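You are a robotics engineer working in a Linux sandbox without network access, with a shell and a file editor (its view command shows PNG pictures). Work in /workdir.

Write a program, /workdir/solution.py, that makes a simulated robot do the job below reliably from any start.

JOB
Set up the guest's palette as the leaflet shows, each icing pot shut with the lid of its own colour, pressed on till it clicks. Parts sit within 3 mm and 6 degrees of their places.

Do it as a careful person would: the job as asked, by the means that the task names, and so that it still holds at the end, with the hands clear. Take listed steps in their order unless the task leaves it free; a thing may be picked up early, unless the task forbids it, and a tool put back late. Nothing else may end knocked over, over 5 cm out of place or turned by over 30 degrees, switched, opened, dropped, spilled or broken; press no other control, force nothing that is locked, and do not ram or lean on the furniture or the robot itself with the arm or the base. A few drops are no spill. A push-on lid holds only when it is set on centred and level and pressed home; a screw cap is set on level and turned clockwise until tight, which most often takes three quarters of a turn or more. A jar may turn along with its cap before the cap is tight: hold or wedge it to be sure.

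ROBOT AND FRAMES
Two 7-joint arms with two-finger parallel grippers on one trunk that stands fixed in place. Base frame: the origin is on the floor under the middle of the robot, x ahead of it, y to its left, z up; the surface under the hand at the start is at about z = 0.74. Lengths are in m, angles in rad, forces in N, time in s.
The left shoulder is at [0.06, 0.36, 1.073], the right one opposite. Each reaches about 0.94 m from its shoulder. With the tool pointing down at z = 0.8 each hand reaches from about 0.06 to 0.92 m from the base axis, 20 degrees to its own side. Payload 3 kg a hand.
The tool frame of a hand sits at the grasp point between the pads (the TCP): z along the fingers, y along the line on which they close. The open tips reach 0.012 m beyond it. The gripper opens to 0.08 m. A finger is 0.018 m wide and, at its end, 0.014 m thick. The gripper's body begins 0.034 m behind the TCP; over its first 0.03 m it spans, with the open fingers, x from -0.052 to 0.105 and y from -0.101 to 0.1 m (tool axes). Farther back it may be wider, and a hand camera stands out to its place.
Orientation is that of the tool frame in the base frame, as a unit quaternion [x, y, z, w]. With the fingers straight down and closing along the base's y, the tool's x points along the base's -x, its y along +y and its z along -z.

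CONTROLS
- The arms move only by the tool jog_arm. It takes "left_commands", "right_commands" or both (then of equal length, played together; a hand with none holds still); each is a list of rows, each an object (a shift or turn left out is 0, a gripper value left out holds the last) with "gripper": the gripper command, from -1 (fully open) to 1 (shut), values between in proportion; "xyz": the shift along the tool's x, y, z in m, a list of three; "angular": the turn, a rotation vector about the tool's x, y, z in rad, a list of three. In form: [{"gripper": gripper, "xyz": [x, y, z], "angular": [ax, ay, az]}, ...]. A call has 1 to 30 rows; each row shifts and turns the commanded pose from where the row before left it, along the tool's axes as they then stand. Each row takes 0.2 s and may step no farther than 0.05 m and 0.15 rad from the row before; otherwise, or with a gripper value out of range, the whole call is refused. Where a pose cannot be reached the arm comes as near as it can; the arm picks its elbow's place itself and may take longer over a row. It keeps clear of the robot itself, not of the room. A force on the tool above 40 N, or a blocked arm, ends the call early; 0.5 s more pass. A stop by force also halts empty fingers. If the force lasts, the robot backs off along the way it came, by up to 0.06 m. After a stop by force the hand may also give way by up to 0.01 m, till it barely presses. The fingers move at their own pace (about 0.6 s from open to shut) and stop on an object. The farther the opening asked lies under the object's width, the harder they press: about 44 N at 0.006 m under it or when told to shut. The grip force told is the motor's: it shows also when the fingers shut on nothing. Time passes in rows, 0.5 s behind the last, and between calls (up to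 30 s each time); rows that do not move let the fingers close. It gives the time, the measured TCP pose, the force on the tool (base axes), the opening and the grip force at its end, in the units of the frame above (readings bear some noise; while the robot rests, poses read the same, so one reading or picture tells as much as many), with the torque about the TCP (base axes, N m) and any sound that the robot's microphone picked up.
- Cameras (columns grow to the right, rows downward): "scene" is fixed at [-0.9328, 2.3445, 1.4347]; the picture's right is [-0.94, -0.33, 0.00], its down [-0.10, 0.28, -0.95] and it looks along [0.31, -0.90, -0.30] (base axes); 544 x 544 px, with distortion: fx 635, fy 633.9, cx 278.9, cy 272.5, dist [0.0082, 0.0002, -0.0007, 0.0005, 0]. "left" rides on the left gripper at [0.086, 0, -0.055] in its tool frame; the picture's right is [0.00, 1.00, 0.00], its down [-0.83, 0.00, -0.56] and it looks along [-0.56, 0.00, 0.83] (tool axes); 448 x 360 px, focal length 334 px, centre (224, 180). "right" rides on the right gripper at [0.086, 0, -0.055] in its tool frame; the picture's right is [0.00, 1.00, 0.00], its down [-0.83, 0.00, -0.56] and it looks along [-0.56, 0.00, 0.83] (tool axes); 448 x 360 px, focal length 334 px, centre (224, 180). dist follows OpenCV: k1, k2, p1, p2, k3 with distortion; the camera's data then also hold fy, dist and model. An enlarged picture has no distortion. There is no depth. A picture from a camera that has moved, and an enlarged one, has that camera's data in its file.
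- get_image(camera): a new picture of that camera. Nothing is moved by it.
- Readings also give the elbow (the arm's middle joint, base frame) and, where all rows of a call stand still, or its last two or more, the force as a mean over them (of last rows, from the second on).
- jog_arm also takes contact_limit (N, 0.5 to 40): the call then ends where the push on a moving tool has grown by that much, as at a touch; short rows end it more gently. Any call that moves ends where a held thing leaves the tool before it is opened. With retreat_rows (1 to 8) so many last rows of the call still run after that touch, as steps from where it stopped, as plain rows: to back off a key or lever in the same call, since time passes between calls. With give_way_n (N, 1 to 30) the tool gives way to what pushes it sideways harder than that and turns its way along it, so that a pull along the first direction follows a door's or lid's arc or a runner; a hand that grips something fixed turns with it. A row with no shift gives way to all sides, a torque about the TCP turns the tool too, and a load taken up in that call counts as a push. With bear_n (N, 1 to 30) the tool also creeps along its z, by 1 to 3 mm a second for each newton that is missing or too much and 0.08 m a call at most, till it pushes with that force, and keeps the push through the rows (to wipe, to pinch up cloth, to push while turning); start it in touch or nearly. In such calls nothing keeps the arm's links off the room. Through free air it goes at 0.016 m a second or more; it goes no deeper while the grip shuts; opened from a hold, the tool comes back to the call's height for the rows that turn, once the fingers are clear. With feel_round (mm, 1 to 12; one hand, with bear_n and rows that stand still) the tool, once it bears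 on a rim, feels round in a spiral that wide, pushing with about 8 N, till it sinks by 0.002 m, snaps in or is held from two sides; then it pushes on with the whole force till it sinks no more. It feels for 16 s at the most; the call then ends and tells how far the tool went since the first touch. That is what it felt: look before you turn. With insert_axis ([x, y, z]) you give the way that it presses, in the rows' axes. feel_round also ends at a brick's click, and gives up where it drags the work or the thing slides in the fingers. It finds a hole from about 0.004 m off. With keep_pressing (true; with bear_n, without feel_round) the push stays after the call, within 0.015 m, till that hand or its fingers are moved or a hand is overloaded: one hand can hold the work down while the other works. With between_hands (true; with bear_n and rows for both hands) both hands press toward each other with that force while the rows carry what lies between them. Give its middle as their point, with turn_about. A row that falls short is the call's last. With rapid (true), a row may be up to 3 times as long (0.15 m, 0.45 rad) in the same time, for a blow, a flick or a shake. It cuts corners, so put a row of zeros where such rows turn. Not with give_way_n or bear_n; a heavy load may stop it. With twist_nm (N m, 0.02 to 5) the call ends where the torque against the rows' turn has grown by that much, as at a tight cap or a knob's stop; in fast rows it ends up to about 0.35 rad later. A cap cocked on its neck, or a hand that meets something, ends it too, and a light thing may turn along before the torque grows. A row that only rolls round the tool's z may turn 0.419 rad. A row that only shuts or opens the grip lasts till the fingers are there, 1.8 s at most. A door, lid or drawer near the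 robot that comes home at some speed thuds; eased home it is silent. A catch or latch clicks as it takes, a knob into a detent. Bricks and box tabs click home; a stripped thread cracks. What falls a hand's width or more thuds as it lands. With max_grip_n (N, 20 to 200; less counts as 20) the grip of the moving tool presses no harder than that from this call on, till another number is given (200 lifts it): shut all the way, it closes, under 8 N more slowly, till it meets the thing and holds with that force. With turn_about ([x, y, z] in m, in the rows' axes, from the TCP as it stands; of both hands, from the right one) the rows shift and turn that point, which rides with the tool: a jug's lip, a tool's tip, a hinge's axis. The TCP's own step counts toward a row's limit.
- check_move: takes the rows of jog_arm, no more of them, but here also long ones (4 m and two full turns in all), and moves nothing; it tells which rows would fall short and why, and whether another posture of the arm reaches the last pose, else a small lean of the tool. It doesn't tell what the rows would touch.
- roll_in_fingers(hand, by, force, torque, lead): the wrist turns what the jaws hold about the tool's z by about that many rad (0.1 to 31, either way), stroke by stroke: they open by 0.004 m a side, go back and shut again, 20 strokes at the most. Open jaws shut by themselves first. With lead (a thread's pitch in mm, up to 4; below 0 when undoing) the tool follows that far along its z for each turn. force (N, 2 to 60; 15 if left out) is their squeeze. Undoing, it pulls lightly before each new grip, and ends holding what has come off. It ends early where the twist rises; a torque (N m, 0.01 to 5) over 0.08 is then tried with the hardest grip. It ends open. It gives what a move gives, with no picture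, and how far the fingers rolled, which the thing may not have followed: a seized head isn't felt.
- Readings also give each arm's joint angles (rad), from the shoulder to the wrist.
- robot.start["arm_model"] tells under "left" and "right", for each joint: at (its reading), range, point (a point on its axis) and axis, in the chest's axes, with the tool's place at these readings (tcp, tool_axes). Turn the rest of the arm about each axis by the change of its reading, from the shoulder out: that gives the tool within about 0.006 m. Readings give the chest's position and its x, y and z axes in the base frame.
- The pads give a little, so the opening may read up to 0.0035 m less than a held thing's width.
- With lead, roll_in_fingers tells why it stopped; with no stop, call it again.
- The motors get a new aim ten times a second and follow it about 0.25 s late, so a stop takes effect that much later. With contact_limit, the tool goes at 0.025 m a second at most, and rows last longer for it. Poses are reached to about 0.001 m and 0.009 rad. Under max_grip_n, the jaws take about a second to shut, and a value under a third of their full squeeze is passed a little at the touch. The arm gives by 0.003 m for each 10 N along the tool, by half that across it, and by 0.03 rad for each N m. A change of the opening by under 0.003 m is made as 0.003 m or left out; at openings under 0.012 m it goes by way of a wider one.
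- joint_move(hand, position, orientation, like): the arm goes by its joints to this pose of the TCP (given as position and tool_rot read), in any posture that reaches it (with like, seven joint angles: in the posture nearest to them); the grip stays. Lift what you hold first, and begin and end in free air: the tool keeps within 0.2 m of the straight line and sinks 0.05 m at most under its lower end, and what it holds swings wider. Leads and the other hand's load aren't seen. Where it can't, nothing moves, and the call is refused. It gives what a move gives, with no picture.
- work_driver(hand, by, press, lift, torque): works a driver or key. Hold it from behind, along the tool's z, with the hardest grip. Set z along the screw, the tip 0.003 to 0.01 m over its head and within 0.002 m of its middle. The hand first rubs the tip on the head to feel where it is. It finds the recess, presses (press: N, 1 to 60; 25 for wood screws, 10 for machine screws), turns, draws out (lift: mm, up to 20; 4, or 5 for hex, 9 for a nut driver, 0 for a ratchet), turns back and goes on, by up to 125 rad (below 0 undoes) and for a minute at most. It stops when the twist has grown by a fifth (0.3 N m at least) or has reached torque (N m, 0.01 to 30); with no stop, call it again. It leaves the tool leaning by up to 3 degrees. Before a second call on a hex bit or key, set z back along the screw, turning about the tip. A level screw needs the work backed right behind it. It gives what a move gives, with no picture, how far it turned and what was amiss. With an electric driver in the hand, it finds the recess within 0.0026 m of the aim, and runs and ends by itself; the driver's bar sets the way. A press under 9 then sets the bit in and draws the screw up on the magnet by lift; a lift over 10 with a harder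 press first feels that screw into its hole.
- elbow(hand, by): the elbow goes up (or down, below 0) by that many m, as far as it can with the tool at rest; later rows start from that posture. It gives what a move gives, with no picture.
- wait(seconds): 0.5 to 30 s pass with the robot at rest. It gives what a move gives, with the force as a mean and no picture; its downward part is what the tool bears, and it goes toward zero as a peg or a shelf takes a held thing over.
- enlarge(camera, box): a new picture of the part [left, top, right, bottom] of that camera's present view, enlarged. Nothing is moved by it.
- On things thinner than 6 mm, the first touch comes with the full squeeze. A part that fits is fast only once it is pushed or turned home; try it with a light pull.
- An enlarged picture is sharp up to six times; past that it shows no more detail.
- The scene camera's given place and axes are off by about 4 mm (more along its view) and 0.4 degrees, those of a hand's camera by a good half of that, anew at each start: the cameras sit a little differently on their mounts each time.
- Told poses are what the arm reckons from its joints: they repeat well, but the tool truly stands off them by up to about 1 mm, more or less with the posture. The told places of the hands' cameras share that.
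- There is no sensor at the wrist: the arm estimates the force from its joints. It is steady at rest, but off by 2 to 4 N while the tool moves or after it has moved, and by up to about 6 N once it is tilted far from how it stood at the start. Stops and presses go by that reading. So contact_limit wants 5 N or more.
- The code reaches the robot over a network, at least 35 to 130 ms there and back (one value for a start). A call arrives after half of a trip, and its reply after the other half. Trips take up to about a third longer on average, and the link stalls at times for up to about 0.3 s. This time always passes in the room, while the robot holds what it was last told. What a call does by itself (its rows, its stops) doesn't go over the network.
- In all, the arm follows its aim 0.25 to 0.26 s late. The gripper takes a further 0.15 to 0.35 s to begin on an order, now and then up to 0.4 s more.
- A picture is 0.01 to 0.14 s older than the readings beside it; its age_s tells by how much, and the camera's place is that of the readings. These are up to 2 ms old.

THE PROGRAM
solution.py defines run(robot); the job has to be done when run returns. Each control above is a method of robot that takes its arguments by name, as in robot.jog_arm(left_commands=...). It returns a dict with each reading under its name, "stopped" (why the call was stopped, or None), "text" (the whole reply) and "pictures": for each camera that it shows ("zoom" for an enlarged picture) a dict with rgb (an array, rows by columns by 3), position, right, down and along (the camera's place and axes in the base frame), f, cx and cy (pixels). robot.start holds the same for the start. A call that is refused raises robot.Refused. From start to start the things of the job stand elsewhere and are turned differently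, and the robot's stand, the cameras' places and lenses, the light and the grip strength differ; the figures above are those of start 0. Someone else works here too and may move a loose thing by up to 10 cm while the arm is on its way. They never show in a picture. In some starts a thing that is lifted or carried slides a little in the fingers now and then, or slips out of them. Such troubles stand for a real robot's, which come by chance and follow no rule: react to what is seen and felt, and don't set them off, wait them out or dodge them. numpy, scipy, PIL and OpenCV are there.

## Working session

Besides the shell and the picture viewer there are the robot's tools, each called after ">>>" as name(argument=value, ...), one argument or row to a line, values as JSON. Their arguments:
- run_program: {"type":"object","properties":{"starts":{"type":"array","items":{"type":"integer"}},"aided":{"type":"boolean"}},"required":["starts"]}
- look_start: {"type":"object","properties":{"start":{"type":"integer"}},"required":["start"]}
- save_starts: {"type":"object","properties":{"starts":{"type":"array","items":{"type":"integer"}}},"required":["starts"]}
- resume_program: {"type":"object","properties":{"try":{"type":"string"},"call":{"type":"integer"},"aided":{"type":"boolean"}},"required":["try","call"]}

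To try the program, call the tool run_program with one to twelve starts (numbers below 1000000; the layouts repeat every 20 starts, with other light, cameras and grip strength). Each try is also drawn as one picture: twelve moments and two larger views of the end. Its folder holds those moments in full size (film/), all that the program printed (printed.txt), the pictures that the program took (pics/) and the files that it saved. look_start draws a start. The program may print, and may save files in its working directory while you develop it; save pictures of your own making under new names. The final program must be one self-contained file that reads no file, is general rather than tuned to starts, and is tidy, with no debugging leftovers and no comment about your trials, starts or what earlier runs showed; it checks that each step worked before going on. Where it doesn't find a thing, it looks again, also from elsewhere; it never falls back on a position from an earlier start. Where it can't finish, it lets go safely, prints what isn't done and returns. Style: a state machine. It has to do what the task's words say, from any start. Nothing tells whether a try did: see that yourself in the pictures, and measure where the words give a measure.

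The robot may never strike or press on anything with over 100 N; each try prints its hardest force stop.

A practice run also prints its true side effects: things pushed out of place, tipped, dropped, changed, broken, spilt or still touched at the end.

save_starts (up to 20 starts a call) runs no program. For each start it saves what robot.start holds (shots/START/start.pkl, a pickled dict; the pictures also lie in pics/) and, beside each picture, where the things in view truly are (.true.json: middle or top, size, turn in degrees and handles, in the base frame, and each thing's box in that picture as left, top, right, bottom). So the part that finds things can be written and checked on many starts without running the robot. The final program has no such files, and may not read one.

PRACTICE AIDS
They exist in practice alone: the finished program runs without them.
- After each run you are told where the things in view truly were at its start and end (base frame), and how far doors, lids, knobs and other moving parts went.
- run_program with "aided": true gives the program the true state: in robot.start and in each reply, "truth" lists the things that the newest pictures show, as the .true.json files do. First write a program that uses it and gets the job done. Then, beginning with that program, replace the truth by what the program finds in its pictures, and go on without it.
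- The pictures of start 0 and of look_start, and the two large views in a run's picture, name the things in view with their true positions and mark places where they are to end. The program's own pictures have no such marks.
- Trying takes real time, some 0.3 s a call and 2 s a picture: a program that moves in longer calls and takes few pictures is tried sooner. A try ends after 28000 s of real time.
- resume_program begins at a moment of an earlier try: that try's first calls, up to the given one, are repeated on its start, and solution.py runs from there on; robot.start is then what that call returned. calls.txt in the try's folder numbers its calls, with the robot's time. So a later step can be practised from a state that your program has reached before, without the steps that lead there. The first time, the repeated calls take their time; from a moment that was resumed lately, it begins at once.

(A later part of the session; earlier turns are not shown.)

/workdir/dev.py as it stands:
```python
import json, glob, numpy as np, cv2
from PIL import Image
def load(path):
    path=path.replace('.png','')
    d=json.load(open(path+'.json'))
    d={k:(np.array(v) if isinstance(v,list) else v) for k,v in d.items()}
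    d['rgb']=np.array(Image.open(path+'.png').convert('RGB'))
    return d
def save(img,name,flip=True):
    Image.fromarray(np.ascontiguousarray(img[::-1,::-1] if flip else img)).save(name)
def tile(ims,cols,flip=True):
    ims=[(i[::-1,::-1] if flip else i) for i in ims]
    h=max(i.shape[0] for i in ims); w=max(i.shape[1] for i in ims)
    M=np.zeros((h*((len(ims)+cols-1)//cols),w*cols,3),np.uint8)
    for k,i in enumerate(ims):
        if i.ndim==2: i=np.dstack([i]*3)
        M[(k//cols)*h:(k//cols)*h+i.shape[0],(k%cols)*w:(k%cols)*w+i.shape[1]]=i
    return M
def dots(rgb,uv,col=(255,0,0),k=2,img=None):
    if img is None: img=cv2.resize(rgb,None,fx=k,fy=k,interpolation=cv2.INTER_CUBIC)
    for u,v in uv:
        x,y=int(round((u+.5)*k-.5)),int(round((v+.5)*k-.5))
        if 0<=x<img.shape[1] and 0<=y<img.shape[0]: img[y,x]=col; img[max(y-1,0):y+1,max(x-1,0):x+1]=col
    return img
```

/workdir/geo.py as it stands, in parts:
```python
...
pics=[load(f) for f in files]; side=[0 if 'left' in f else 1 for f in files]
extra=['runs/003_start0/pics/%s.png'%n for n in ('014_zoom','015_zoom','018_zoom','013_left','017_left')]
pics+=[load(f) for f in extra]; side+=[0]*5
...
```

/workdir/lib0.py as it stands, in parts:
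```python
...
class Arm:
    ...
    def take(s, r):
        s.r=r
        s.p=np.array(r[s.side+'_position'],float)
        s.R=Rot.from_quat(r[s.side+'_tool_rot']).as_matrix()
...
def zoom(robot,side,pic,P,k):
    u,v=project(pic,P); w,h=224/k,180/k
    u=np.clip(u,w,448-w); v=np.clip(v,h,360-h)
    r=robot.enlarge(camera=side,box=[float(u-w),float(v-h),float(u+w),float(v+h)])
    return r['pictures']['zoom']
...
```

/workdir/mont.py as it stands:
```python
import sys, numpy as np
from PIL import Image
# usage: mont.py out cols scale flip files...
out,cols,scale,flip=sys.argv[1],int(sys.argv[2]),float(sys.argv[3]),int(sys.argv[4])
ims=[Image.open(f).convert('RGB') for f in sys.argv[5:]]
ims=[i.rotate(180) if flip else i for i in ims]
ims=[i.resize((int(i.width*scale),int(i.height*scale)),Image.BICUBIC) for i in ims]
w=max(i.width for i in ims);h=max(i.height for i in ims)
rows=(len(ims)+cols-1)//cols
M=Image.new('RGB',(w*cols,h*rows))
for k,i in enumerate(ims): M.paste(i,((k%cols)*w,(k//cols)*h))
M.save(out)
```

```bash
cd /workdir; d=$(ls -d runs/007*); cut -c1-260 $d/log.txt | sed 's/None \[\] \[\]//' ; F=($(ls $d/pics/*.png | tail -n +4)); echo ${#F[@]}; python3 mont.py v/a.png 6 0.7 1 ${F[@]:0:24}; python3 mont.py v/b.png 6 0.7 1 ${F[@]:24:30}
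```

```text
at [0.489 0.148 0.767] err [-0.2 -0.2 -0.4] F [0.1, -2.2, 1.1] w 0.06 0.2 
grip [0.489 0.148 0.767] err [-0.2 -0.2 -0.6] F [0.2, -2.0, 0.8] w 0.0389 17.4 
lift [0.489 0.148 0.83 ] err [-0.2  0.2 -0.6] F [-0.1, -1.7, 0.0] w 0.0389 17.1 
carry [ 0.4378 -0.0246  0.83  ] err [ 0.  -0.3 -0.5] F [-0.8, -1.9, 0.4] w 0.0389 17.4 
over [ 0.4378 -0.0246  0.786 ] err [-0.4 -0.6 -0.7] F [0.9, -0.8, 1.6] w 0.0389 17.7 
down 13 [ 0.4378 -0.0246  0.784 ] err [-0.5 -0.5  0. ] F [0.5, -1.2, 1.8] w 0.0389 17.4 
down 11 [ 0.4378 -0.0246  0.782 ] err [-0.6 -0.7 -0.8] F [-0.4, -1.2, 0.6] w 0.0389 17.9 
down 9 [ 0.4378 -0.0246  0.78  ] err [-0.5 -1.  -0.3] F [-0.6, -2.0, 0.5] w 0.0389 18.2 
down 7 [ 0.4378 -0.0246  0.778 ] err [-0.6 -0.5 -0.6] F [-0.5, -1.3, 0.1] w 0.0389 17.8 
down 5 [ 0.4378 -0.0246  0.776 ] err [-0.3 -0.5 -0.5] F [-0.6, -1.4, 0.1] w 0.0389 17.3 
down 3 [ 0.4378 -0.0246  0.774 ] err [-0.5 -0.7 -0.1] F [-0.1, -1.7, 0.5] w 0.0389 17.8 
down 1 [ 0.4378 -0.0246  0.772 ] err [-0.4 -0.7 -0.5] F [0.7, -1.6, 0.2] w 0.0389 17.4 
down -1 [ 0.4378 -0.0246  0.77  ] err [-0.4 -0.8 -0.1] F [-0.5, -0.9, 2.0] w 0.0389 17.3 
grip [ 0.4378 -0.0246  0.77  ] err [-0.4 -0.8 -0.1] F [-0.2, -0.9, 1.0] w 0.0551 0.1 
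at [0.684 0.153 0.792] err [ 0.  -0.5 -0.3] F [0.2, -2.3, 0.3] w 0.05 0.0 
grip [0.684 0.153 0.792] err [-0.2 -0.1 -0.6] F [0.4, -2.6, -0.1] w 0.0304 17.1 
lift [0.684 0.153 0.88 ] err [-0.1 -0.5 -1. ] F [0.3, -1.4, -0.2] w 0.0304 17.2 
carry [ 0.4907 -0.059   0.88  ] err [-0.3  0.2  0.2] F [0.7, -1.9, 0.3] w 0.0304 17.4 
over [ 0.4907 -0.059   0.814 ] err [-0.2 -0.4  0.2] F [1.0, -0.9, 0.0] w 0.0304 16.9 
down 16 [ 0.4907 -0.059   0.812 ] err [-0.2 -0.1  0. ] F [0.1, -0.5, 0.6] w 0.0304 17.2 
down 14 [ 0.4907 -0.059   0.81  ] err [-0.1 -0.2 -0.5] F [0.6, -0.8, 0.8] w 0.0304 16.9 
down 12 [ 0.4907 -0.059   0.808 ] err [ 0.1 -0.1  0.1] F [0.8, -0.2, 1.2] w 0.0304 17.5 
down 10 [ 0.4907 -0.059   0.806 ] err [ 0.  -0.1 -0.2] F [-0.7, -0.1, 1.6] w 0.0304 16.7 
down 8 [ 0.4907 -0.059   0.804 ] err [-0.1 -0.4 -0.3] F [-0.1, -1.2, 1.0] w 0.0304 16.8 
down 6 [ 0.4907 -0.059   0.802 ] err [-0.1 -0.4 -0.4] F [0.0, -1.0, 1.0] w 0.0304 17.1 
down 4 [ 0.4907 -0.059   0.8   ] err [-0.1 -0.1 -0.6] F [-1.6, -0.3, 0.7] w 0.0304 17.3 
down 2 [ 0.4907 -0.059   0.798 ] err [-0.2 -0.6  0. ] F [-1.3, -0.9, 1.3] w 0.0304 16.8 
down 0 [ 0.4907 -0.059   0.796 ] err [ 0.  -0.2 -0.2] F [0.0, -1.4, 0.3] w 0.0304 17.8 
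down -2 [ 0.4907 -0.059   0.794 ] err [ 0.  -0.6  0.9] F [0.4, -0.2, 3.4] w 0.0304 16.8 
grip [ 0.4907 -0.059   0.794 ] err [ 0.  -0.3 -0.1] F [1.1, 0.0, 1.0] w 0.0495 0.1 
at [0.353 0.015 0.754] err [ 0.4 -0.5 -1.2] F [-1.1, -0.7, 1.1] w 0.0649 0.0 
grip [0.353 0.015 0.754] err [ 0.3 -0.5 -0.9] F [-1.1, -0.7, 1.2] w 0.0456 44.3 
lift [0.353 0.015 0.83 ] err [-0.6 -0.9 -1.1] F [-1.5, -1.4, 0.2] w 0.0456 43.7 
carry [ 0.4378 -0.0246  0.83  ] err [-0.1 -0.4 -0.5] F [-1.4, 0.4, 0.0] w 0.0456 44.4 
over [ 0.4378 -0.0246  0.796 ] err [-0.5 -0.5 -0.6] F [-0.1, -1.8, 0.2] w 0.0456 43.8 
lid [ 0.4378 -0.0246  0.794 ] err [-0.5 -0.4 -0.7] F [-0.4, -1.0, 0.4] w 0.0456 43.7 
lid [ 0.4378 -0.0246  0.793 ] err [-0.2 -0.5 -0.5] F [0.1, -1.0, 0.2] w 0.0456 43.3 
lid [ 0.4378 -0.0246  0.792 ] err [-0.5 -0.5 -0.6] F [-1.2, -1.5, -0.1] w 0.0456 43.9 
lid [ 0.4378 -0.0246  0.791 ] err [-0.3 -0.5 -0.6] F [-0.4, -1.2, 0.4] w 0.0456 44.2 
lid [ 0.4378 -0.0246  0.79  ] err [-0.4 -0.4 -0.5] F [-0.5, -1.5, 0.8] w 0.0456 44.0 
lid [ 0.4378 -0.0246  0.789 ] err [-0.3 -0.4 -0.8] F [-1.3, -1.3, 0.5] w 0.0456 44.3 
lid [ 0.4378 -0.0246  0.788 ] err [-0.5 -0.4 -0.7] F [-1.3, -0.6, 0.3] w 0.0456 43.9 
lid [ 0.4378 -0.0246  0.787 ] err [-0.4 -0.4 -1. ] F [-0.9, -0.2, 1.0] w 0.0456 44.0 
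lid [ 0.4378 -0.0246  0.786 ] err [-0.5 -0.4 -0.8] F [-1.1, -1.3, 0.5] w 0.0456 43.4 
lid [ 0.4378 -0.0246  0.785 ] err [-0.5 -0.4 -0.8] F [-1.1, -0.9, 0.8] w 0.0456 43.7 
lid [ 0.4378 -0.0246  0.784 ] err [-0.5 -0.3 -0.2] F [-2.2, -1.8, 4.8] w 0.0456 44.2 
lid [ 0.4378 -0.0246  0.783 ] err [-0.5 -0.3  0.8] F [-2.0, -1.5, 4.3] w 0.0456 44.0 
lid [ 0.4378 -0.0246  0.782 ] err [-0.3 -0.1  1.7] F [-2.5, -1.8, 6.9] w 0.0456 43.7 
lid [ 0.4378 -0.0246  0.781 ] err [-0.2  0.   2.7] F [-3.1, -2.5, 9.5] w 0.0456 43.9 
lid [ 0.4378 -0.0246  0.78  ] err [0.1 0.  3.3] F [-4.2, -1.5, 11.7] w 0.0456 44.0 
lid [ 0.4378 -0.0246  0.779 ] err [0.2 0.1 4.3] F [-2.7, -2.8, 13.8] w 0.0456 43.6 
lid [ 0.4378 -0.0246  0.778 ] err [0.2 0.1 5.2] F [-3.5, -1.5, 16.0] w 0.0456 43.1 
lid [ 0.4378 -0.0246  0.777 ] err [0.3 0.2 6.1] F [-3.9, -3.9, 19.0] w 0.0456 43.4 
lid [ 0.4378 -0.0246  0.776 ] err [0.3 0.1 6.4] F [-4.9, -3.0, 20.7] w 0.0456 43.9 None ['heard: snap'] ['heard']
grip [ 0.4378 -0.0246  0.776 ] err [0.4 0.1 6.5] F [-0.6, -1.0, 1.2] w 0.0605 0.1 
at [ 0.634 -0.339  0.842] err [-0.4 -0.4  0.2] F [0.0, -0.9, 0.2] w 0.0304 0.0 
grip [ 0.634 -0.339  0.842] err [-0.6 -0.5 -0.3] F [0.1, -1.1, -0.2] w 0.0082 32.1 
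lift [ 0.634 -0.339  0.93 ] err [-0.3 -1.3  0.1] F [-0.9, -0.4, 0.2] w 0.0082 32.3 
carry [0.4872 0.0717 0.95  ] err [-1.  -1.1 -0.4] F [-2.0, -0.8, -0.3] w 0.0082 32.8 
over [0.4872 0.0717 0.876 ] err [-0.4 -1.  -0.4] F [-0.7, 0.0, 0.0] w 0.0082 32.0 
down 32 [0.4872 0.0717 0.874 ] err [-0.6 -1.  -0.7] F [-1.2, -0.2, 0.8] w 0.0082 31.8 
down 28 [0.4872 0.0717 0.87  ] err [-0.4 -0.8 -0.8] F [-0.5, -0.7, 1.0] w 0.0082 31.6 
down 24 [0.4872 0.0717 0.866 ] err [-0.2 -0.3  0.1] F [-1.0, -0.4, 2.0] w 0.0082 31.9 
down 20 [0.4872 0.0717 0.862 ] err [-0.6 -0.4 -0.8] F [-0.7, -1.2, 0.6] w 0.0082 32.4 
down 16 [0.4872 0.0717 0.858 ] err [-0.5 -0.5 -0.5] F [-1.5, -1.0, 0.9] w 0.0082 31.4 
down 12 [0.4872 0.0717 0.854 ] err [-0.3 -0.7 -0.5] F [-1.4, -0.7, 0.5] w 0.0082 32.0 
down 8 [0.4872 0.0717 0.85  ] err [ 0.1 -0.8 -0.1] F [-1.7, -1.4, 1.3] w 0.0082 31.8 
down 4 [0.4872 0.0717 0.846 ] err [-0.4 -0.6  0.1] F [-1.5, -0.8, 1.3] w 0.0082 32.0 
down 0 [0.4872 0.0717 0.842 ] err [-0.5 -0.5 -0.2] F [-1.4, -0.3, 1.3] w 0.0082 32.2 
grip [0.4872 0.0717 0.842 ] err [-0.5 -0.6 -0.3] F [-1.3, -0.2, 1.3] w 0.0301 0.1 
at [ 0.615 -0.291  0.854] err [-0.3 -1.3 -0.9] F [-0.9, 0.2, 1.0] w 0.0301 0.0 
grip [ 0.615 -0.291  0.854] err [-0.7 -1.3  0.1] F [-0.6, -0.3, 1.4] w 0.0077 32.9 
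lift [ 0.615 -0.291  0.93 ] err [-1.3 -0.8 -0.2] F [-1.4, -1.1, -0.3] w 0.0077 33.0 
carry [0.4576 0.0326 0.95  ] err [-0.4 -0.  -0.5] F [-0.5, -0.4, -0.1] w 0.0077 33.4 
over [0.4576 0.0326 0.888 ] err [-0.6 -0.5 -0.5] F [-0.4, -1.2, 0.9] w 0.0077 33.1 
down 32 [0.4576 0.0326 0.886 ] err [-0.6 -0.4 -0.6] F [-0.2, -1.9, 0.8] w 0.0077 33.1 
down 28 [0.4576 0.0326 0.882 ] err [-0.3 -0.3  0.5] F [-1.5, -1.6, 4.5] w 0.0077 32.8 
down 24 [0.4576 0.0326 0.878 ] err [0.4 1.  4.6] F [-1.4, -1.1, 10.8] w 0.0077 33.8 
down 20 [0.4576 0.0326 0.874 ] err [0.9 1.4 8.6] F [-1.2, -0.8, 19.2] w 0.0077 32.6 
down 16 [0.4576 0.0326 0.87  ] err [ 1.9  2.4 12.1] F [-1.1, -0.3, 24.5] w 0.0077 32.8 
down 12 [0.4576 0.0326 0.866 ] err [ 1.6  1.5 10.8] F [-0.3, -0.5, 23.5] w 0.0082 25.7 
down 8 [0.4576 0.0326 0.862 ] err [ 1.9  1.9 14.7] F [-0.8, -1.6, 32.0] w 0.0082 25.7 
down 4 [0.4576 0.0326 0.858 ] err [ 2.   3.2 18.5] F [-0.9, -2.1, 2.4] w 0.0082 25.7 stopped in row 1 (right hand): the force on the tool passed its limit at 40 N (the readings are from after the stop); the commanded pose is now the measured one ['stops so far
down 0 [0.4576 0.0326 0.854 ] err [ 3.5  3.6 22.5] F [-1.2, -1.7, 4.4] w 0.0082 25.7 stopped in row 1 (right hand): the force on the tool passed its limit at 47 N (the readings are from after the stop); the commanded pose is now the measured one ['stops so far
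grip [0.4611 0.0362 0.8765] err [ 0.3 -0.1  0.2] F [0.3, -0.9, 1.8] w 0.0301 0.1 None ['stops so far: 2, the hardest at 47 N'] ['stops so far']
47
```

View /workdir/v/a.png

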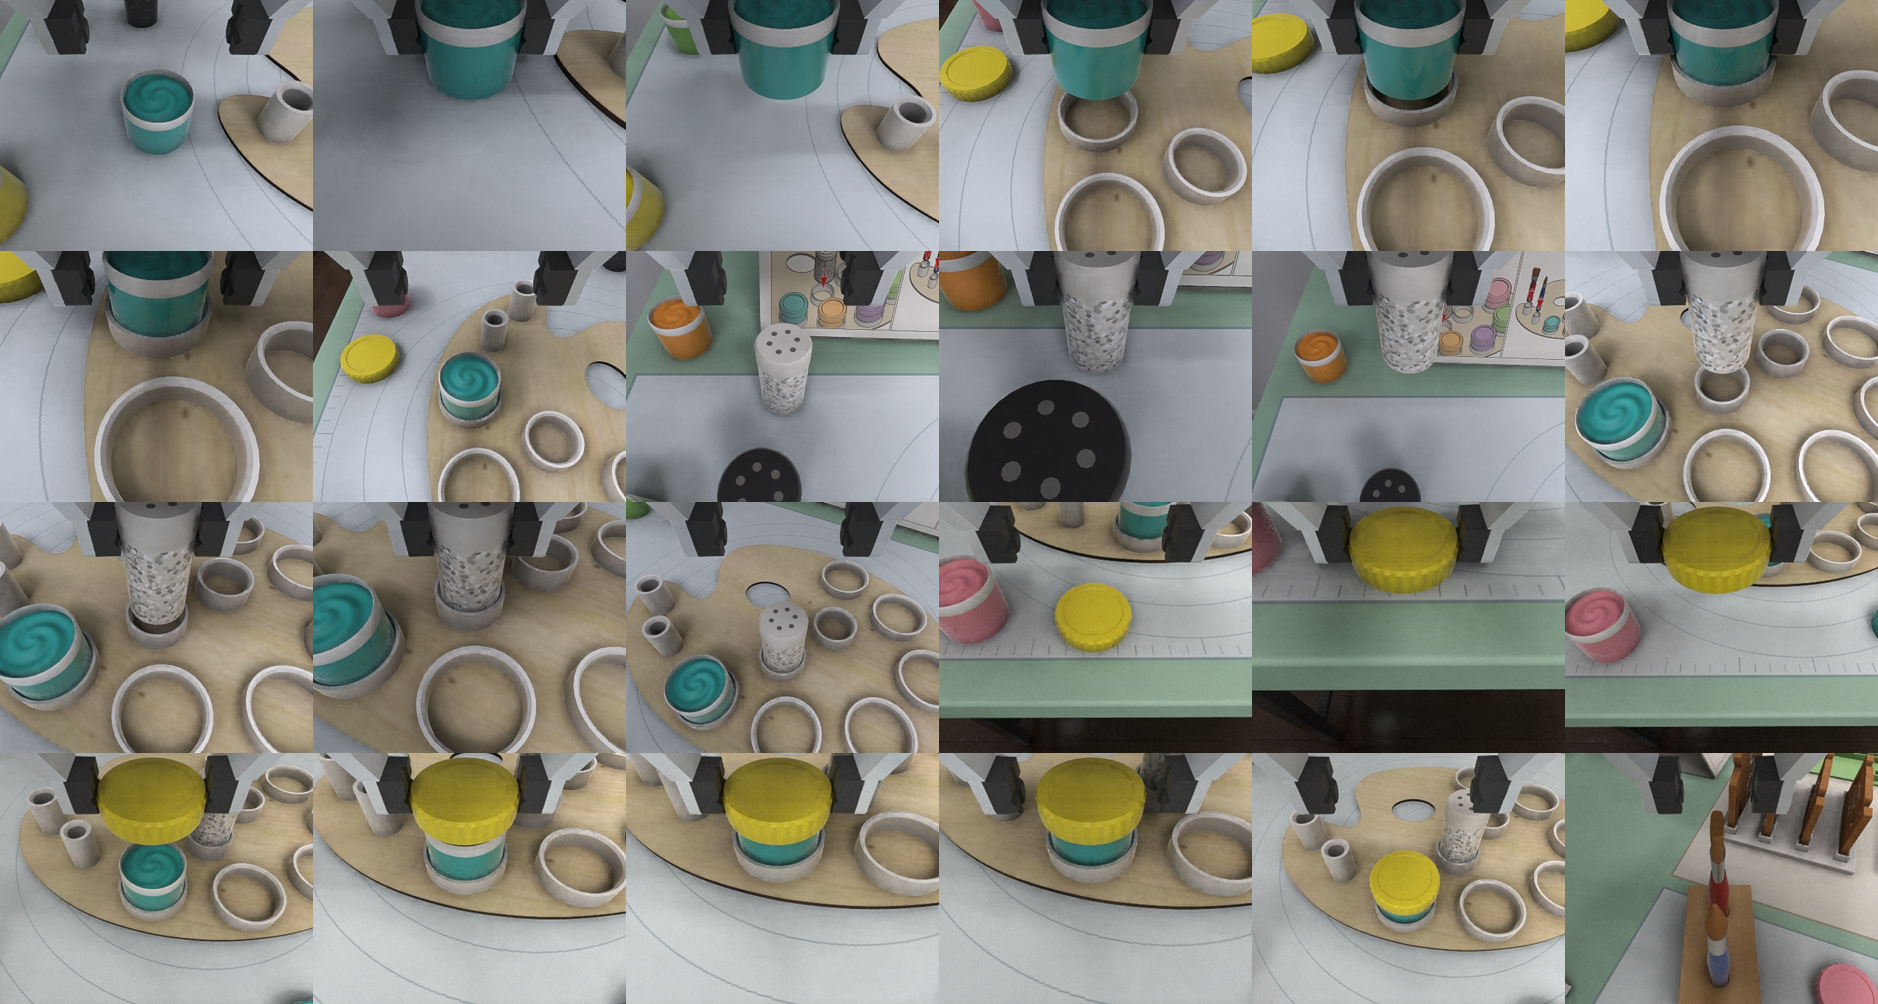

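View /workdir/v/b.png

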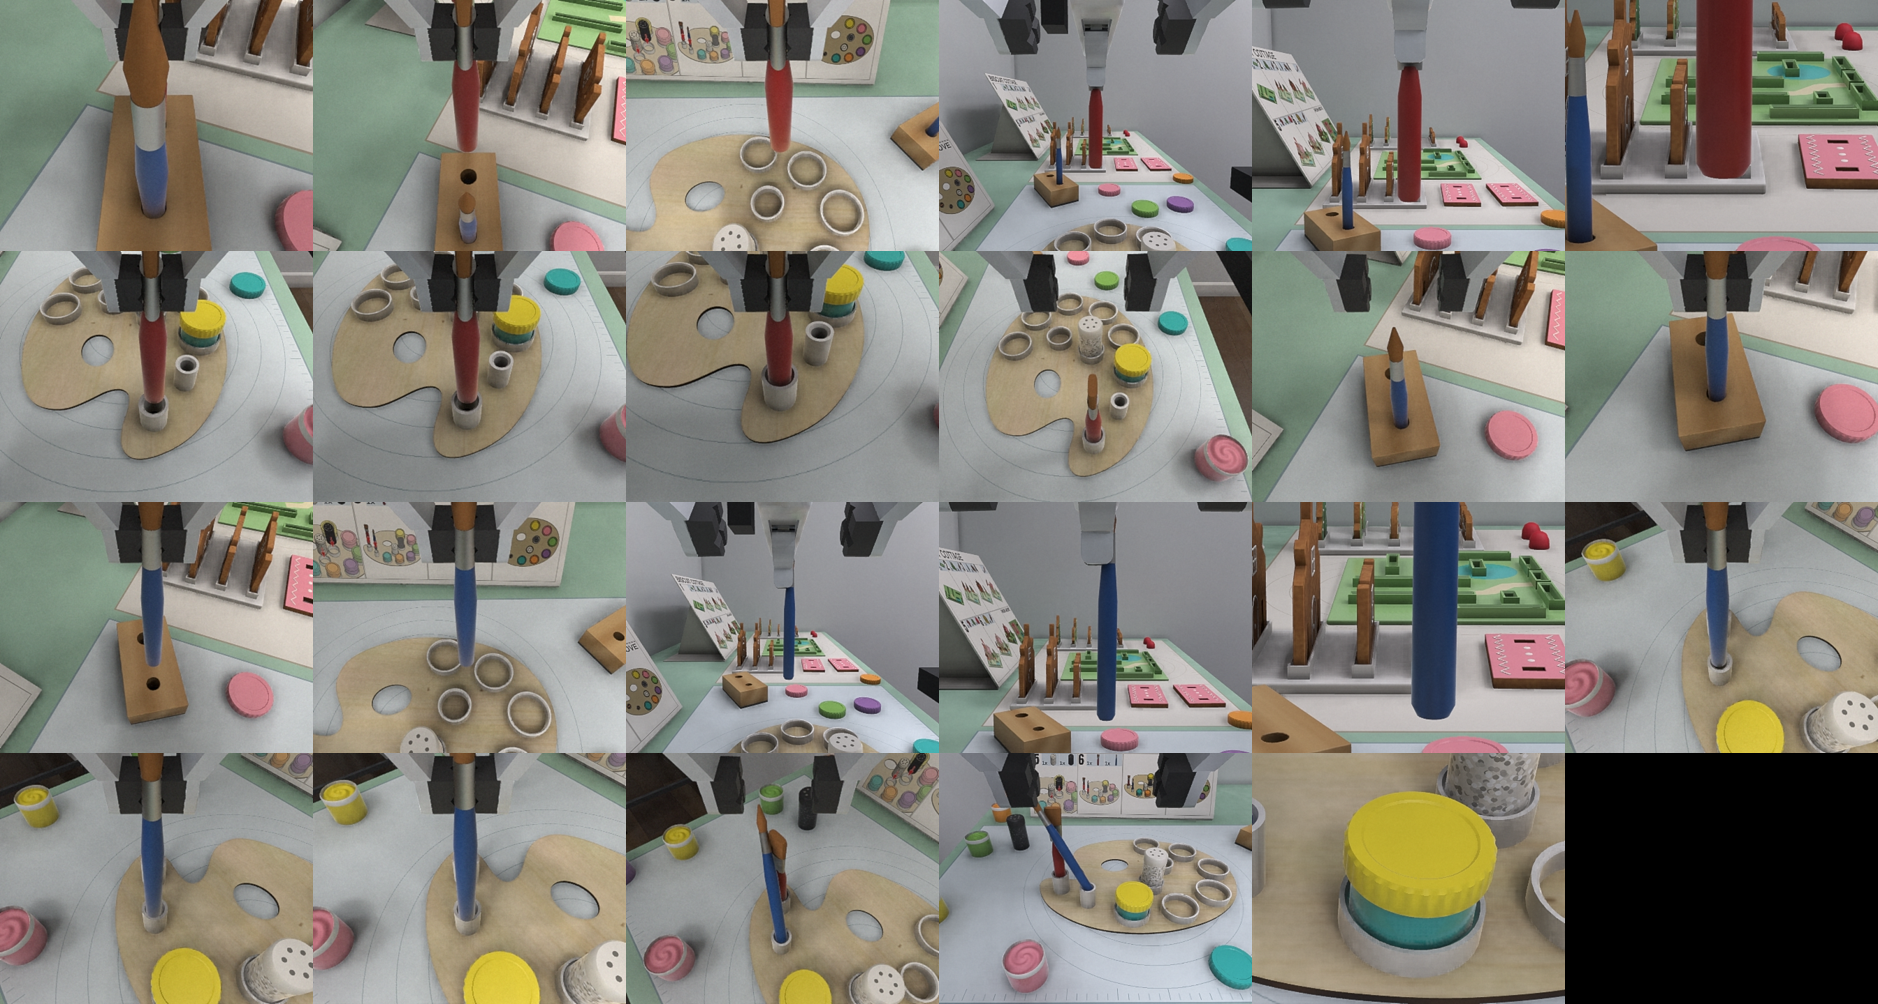

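```bash
cd /workdir
ls runs/007_start0/pics/*.png | xargs -n1 basename | tr '\n' ' '; cat > prof.py <<'EOF'
from dev import *
from scipy.spatial.transform import Rotation as Rot
x=np.load('geo.npy')
def side_view(f,P,arm,zr,half,k,z0=.74):
    p=load(f); m=x[33+6*arm:39+6*arm]
    R=np.array([p['right'],p['down'],p['along']]); c=p['position']+R.T@m[:3]; R=Rot.from_rotvec(m[3:]).as_matrix()@R
    d=np.array(P)-c[:2]; d/=np.linalg.norm(d); e=np.array([d[1],-d[0]])
    zs=np.arange(zr[1],zr[0],-1/k)/1000; ws=np.arange(-half,half,1/k)/1000
    W,Z=np.meshgrid(ws,zs); X=np.dstack([P[0]+e[0]*W,P[1]+e[1]*W,z0+Z])
    q=(X-c)@R.T; uv=(q[...,:2]/q[...,2:]*p['f']+[p['cx']-.5,p['cy']-.5]).astype(np.float32)
    im=cv2.remap(p['rgb'],uv[...,0],uv[...,1],cv2.INTER_CUBIC)
    for z in range(zr[0]+5,zr[1],5):
        y=int((zr[1]-z)*k); im[y,:14]=(255,0,0); im[y,::6]=(255,255,0); cv2.putText(im,str(z),(16,y+4),0,.4,(255,0,0))
    for w in range(-half+5,half,5): im[::6,int((w+half)*k)]=(255,255,0)
    return im
Z=sorted(glob.glob('runs/007_start0/pics/*zoom.png'))
a='runs/003_start0/pics/'
ims=[side_view(a+'023_zoom',(.615,-.291),1,(20,145),15,8,.744),side_view(a+'023_zoom',(.634,-.339),1,(20,145),15,8,.744),
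side_view(Z[0],(.55,-.1),0,(-10,115),15,8,.96-.098),side_view(Z[2],(.543,-.1),0,(-10,115),15,8,.96-.110),
side_view(a+'010_zoom',(.613,.162),0,(-15,75),20,10),side_view(a+'009_zoom',(.595,.231),0,(-20,55),25,10)]
H=max(i.shape[0] for i in ims)
save(np.hstack([np.pad(i,((0,H-i.shape[0]),(0,4),(0,0))) for i in ims]),'v/b.png',False)
EOF
python3 prof.py
```

```text
000_left.png 000_right.png 000_scene.png 004_left.png 008_left.png 010_left.png 014_left.png 016_left.png 026_left.png 028_left.png 031_left.png 034_left.png 038_left.png 040_left.png 044_left.png 046_left.png 058_left.png 062_left.png 067_right.png 070_right.png 073_right.png 075_right.png 077_right.png 100_right.png 102_right.png 104_right.png 108_right.png 111_right.png 114_right.png 116_right.png 119_left.png 120_zoom.png 121_zoom.png 126_right.png 128_right.png 139_right.png 143_right.png 146_right.png 150_right.png 152_right.png 154_right.png 157_left.png 158_zoom.png 159_zoom.png 164_right.png 166_right.png 177_right.png 180_right.png 184_left.png 185_zoom.png 
```

View /workdir/v/b.png

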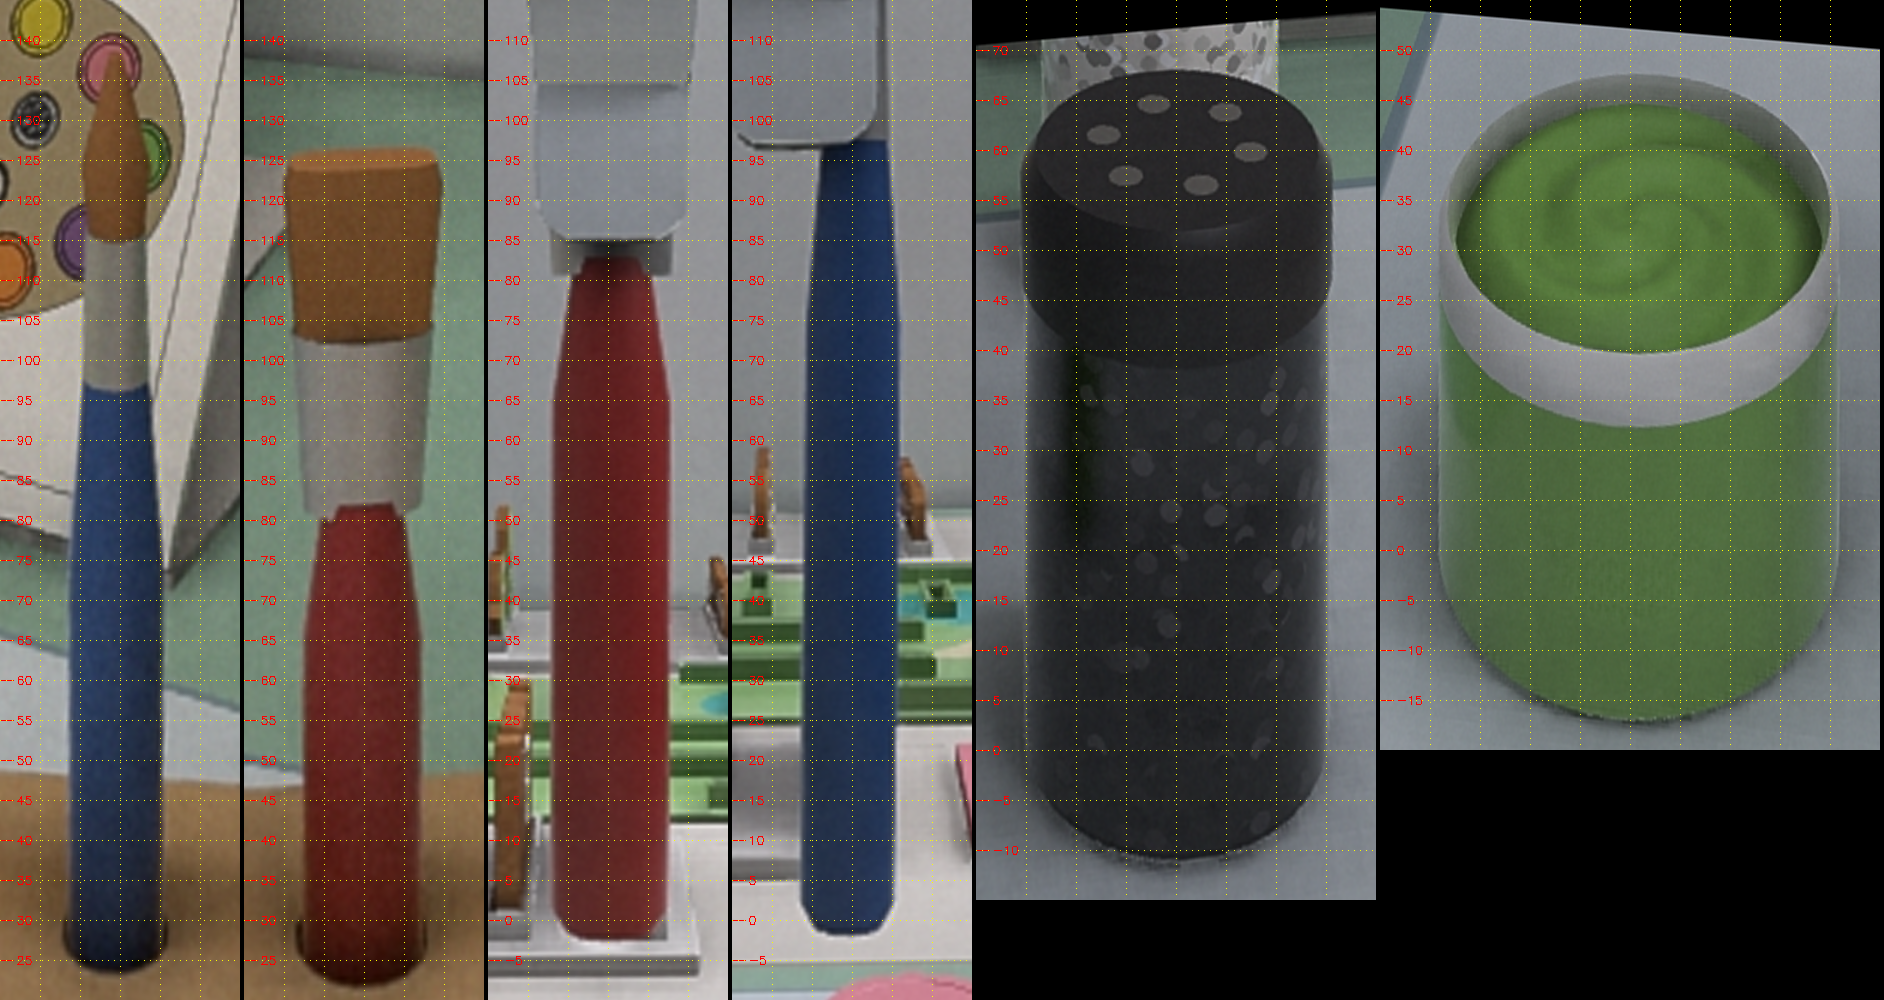

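```bash
cd /workdir && ls -la && cat lib0.py dev.py mont.py
```

```text
total 1112
drwxr-xr-x  8 agent agent    4096 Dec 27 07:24 .
drwxr-xr-x 22 root  root     4096 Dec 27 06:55 ..
-rw-r--r--  1 agent agent    1117 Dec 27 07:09 dev.py
-rw-r--r--  1 agent agent    1720 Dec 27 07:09 geo.npy
-rw-r--r--  1 agent agent    4387 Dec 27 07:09 geo.py
-rw-r--r--  1 agent agent    2389 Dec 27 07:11 lib0.py
-rw-r--r--  1 agent agent     562 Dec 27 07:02 mont.py
-rw-r--r--  1 agent agent 1060928 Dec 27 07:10 ortho.npy
drwxr-xr-x  2 agent agent    4096 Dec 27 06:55 pics
-rw-r--r--  1 agent agent    1438 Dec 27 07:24 prof.py
drwxr-xr-x 26 agent agent    4096 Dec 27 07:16 runs
drwxr-xr-x 22 agent agent    4096 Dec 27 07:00 shots
-rw-r--r--  1 agent agent    5705 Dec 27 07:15 solution.py
drwxr-xr-x  3 agent agent    4096 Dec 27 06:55 start0
drwxr-xr-x  2 agent agent    4096 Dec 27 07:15 sv
drwxr-xr-x  2 agent agent    4096 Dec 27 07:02 v
import numpy as np, cv2, pickle, time
from scipy.spatial.transform import Rotation as Rot

DOWN = np.array([[-1.,0,0],[0,1,0],[0,0,-1]])
def rz(a): return Rot.from_rotvec([0,0,a]).as_matrix()
def ry(a): return Rot.from_rotvec([0,a,0]).as_matrix()
def tool(yaw=0., pitch=0.):
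    return rz(yaw) @ ry(pitch) @ DOWN

class Arm:
    def __init__(s, robot, side):
        s.robot=robot; s.side=side; s.take(robot.start)
    def take(s, r):
        s.r=r
        s.p=np.array(r[s.side+'_position'],float)
        s.R=Rot.from_quat(r[s.side+'_tool_rot']).as_matrix()
    def rows(s,p,R,step=0.045,ang=0.14,grip=None):
        p=np.array(p,float)
        rv=Rot.from_matrix(s.R.T@R).as_rotvec()
        n=max(1,int(np.ceil(max(np.linalg.norm(p-s.p)/step,np.linalg.norm(rv)/ang))))
        out=[];Rc=s.R
        for i in range(n):
            row={'xyz':list(map(float,Rc.T@(p-s.p)/n)),'angular':list(map(float,rv/n))}
            if grip is not None: row['gripper']=grip
            out.append(row); Rc=Rc@Rot.from_rotvec(rv/n).as_matrix()
        return out
    def go(s,p,R,step=0.045,grip=None,**kw):
        rows=s.rows(p,R,step,grip=grip)
        for i in range(0,len(rows),30):
            r=s.robot.jog_arm(**{s.side+'_commands':rows[i:i+30]},**kw)
        s.take(r)
        print(s.side,'go',np.round(p,4),'err',np.round((s.p-p)*1000,1),np.round(Rot.from_matrix(s.R@R.T).as_rotvec(),4),r['stopped'],list(r.get('pictures',{})))
        return r
CAM=np.array([0.086,0,-0.055]); CAL=np.array([-0.5632,0,0.8264])
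def view_pose(target,dist,yaw,elev):
    """tool pose whose camera looks at target; elev: angle of view from vertical"""
    R=tool(yaw,0.598-elev)
    c=np.array(target)-dist*(R@CAL)
    return c-R@CAM,R
def project(pic,P):
    d=np.asarray(P,float)-pic['position']
    z=d@pic['along']
    return np.stack([pic['cx']+pic['f']*(d@pic['right'])/z,pic['cy']+pic['f']*(d@pic['down'])/z],-1)
def zoom(robot,side,pic,P,k):
    u,v=project(pic,P); w,h=224/k,180/k
    u=np.clip(u,w,448-w); v=np.clip(v,h,360-h)
    r=robot.enlarge(camera=side,box=[float(u-w),float(v-h),float(u+w),float(v+h)])
    return r['pictures']['zoom']
def shot(robot,side): return robot.get_image(camera=side)['pictures'][side]
def reach(side,p,R):
    S=np.array([0.06,0.36 if side=='left' else -0.36,1.073]); z=R[:,2]
    d=p-0.207*z-S; u=d-(d@z)*z; u/=np.linalg.norm(u)
    return np.linalg.norm(d-0.088*u)
import json, glob, numpy as np, cv2
from PIL import Image
def load(path):
    path=path.replace('.png','')
    d=json.load(open(path+'.json'))
    d={k:(np.array(v) if isinstance(v,list) else v) for k,v in d.items()}
    d['rgb']=np.array(Image.open(path+'.png').convert('RGB'))
    return d
def save(img,name,flip=True):
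    Image.fromarray(np.ascontiguousarray(img[::-1,::-1] if flip else img)).save(name)
def tile(ims,cols,flip=True):
    ims=[(i[::-1,::-1] if flip else i) for i in ims]
    h=max(i.shape[0] for i in ims); w=max(i.shape[1] for i in ims)
    M=np.zeros((h*((len(ims)+cols-1)//cols),w*cols,3),np.uint8)
    for k,i in enumerate(ims):
        if i.ndim==2: i=np.dstack([i]*3)
        M[(k//cols)*h:(k//cols)*h+i.shape[0],(k%cols)*w:(k%cols)*w+i.shape[1]]=i
    return M
def dots(rgb,uv,col=(255,0,0),k=2,img=None):
    if img is None: img=cv2.resize(rgb,None,fx=k,fy=k,interpolation=cv2.INTER_CUBIC)
    for u,v in uv:
        x,y=int(round((u+.5)*k-.5)),int(round((v+.5)*k-.5))
        if 0<=x<img.shape[1] and 0<=y<img.shape[0]: img[y,x]=col; img[max(y-1,0):y+1,max(x-1,0):x+1]=col
    return img
import sys, numpy as np
from PIL import Image
# usage: mont.py out cols scale flip files...
out,cols,scale,flip=sys.argv[1],int(sys.argv[2]),float(sys.argv[3]),int(sys.argv[4])
ims=[Image.open(f).convert('RGB') for f in sys.argv[5:]]
ims=[i.rotate(180) if flip else i for i in ims]
ims=[i.resize((int(i.width*scale),int(i.height*scale)),Image.BICUBIC) for i in ims]
w=max(i.width for i in ims);h=max(i.height for i in ims)
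rows=(len(ims)+cols-1)//cols
M=Image.new('RGB',(w*cols,h*rows))
for k,i in enumerate(ims): M.paste(i,((k%cols)*w,(k//cols)*h))
M.save(out)
```

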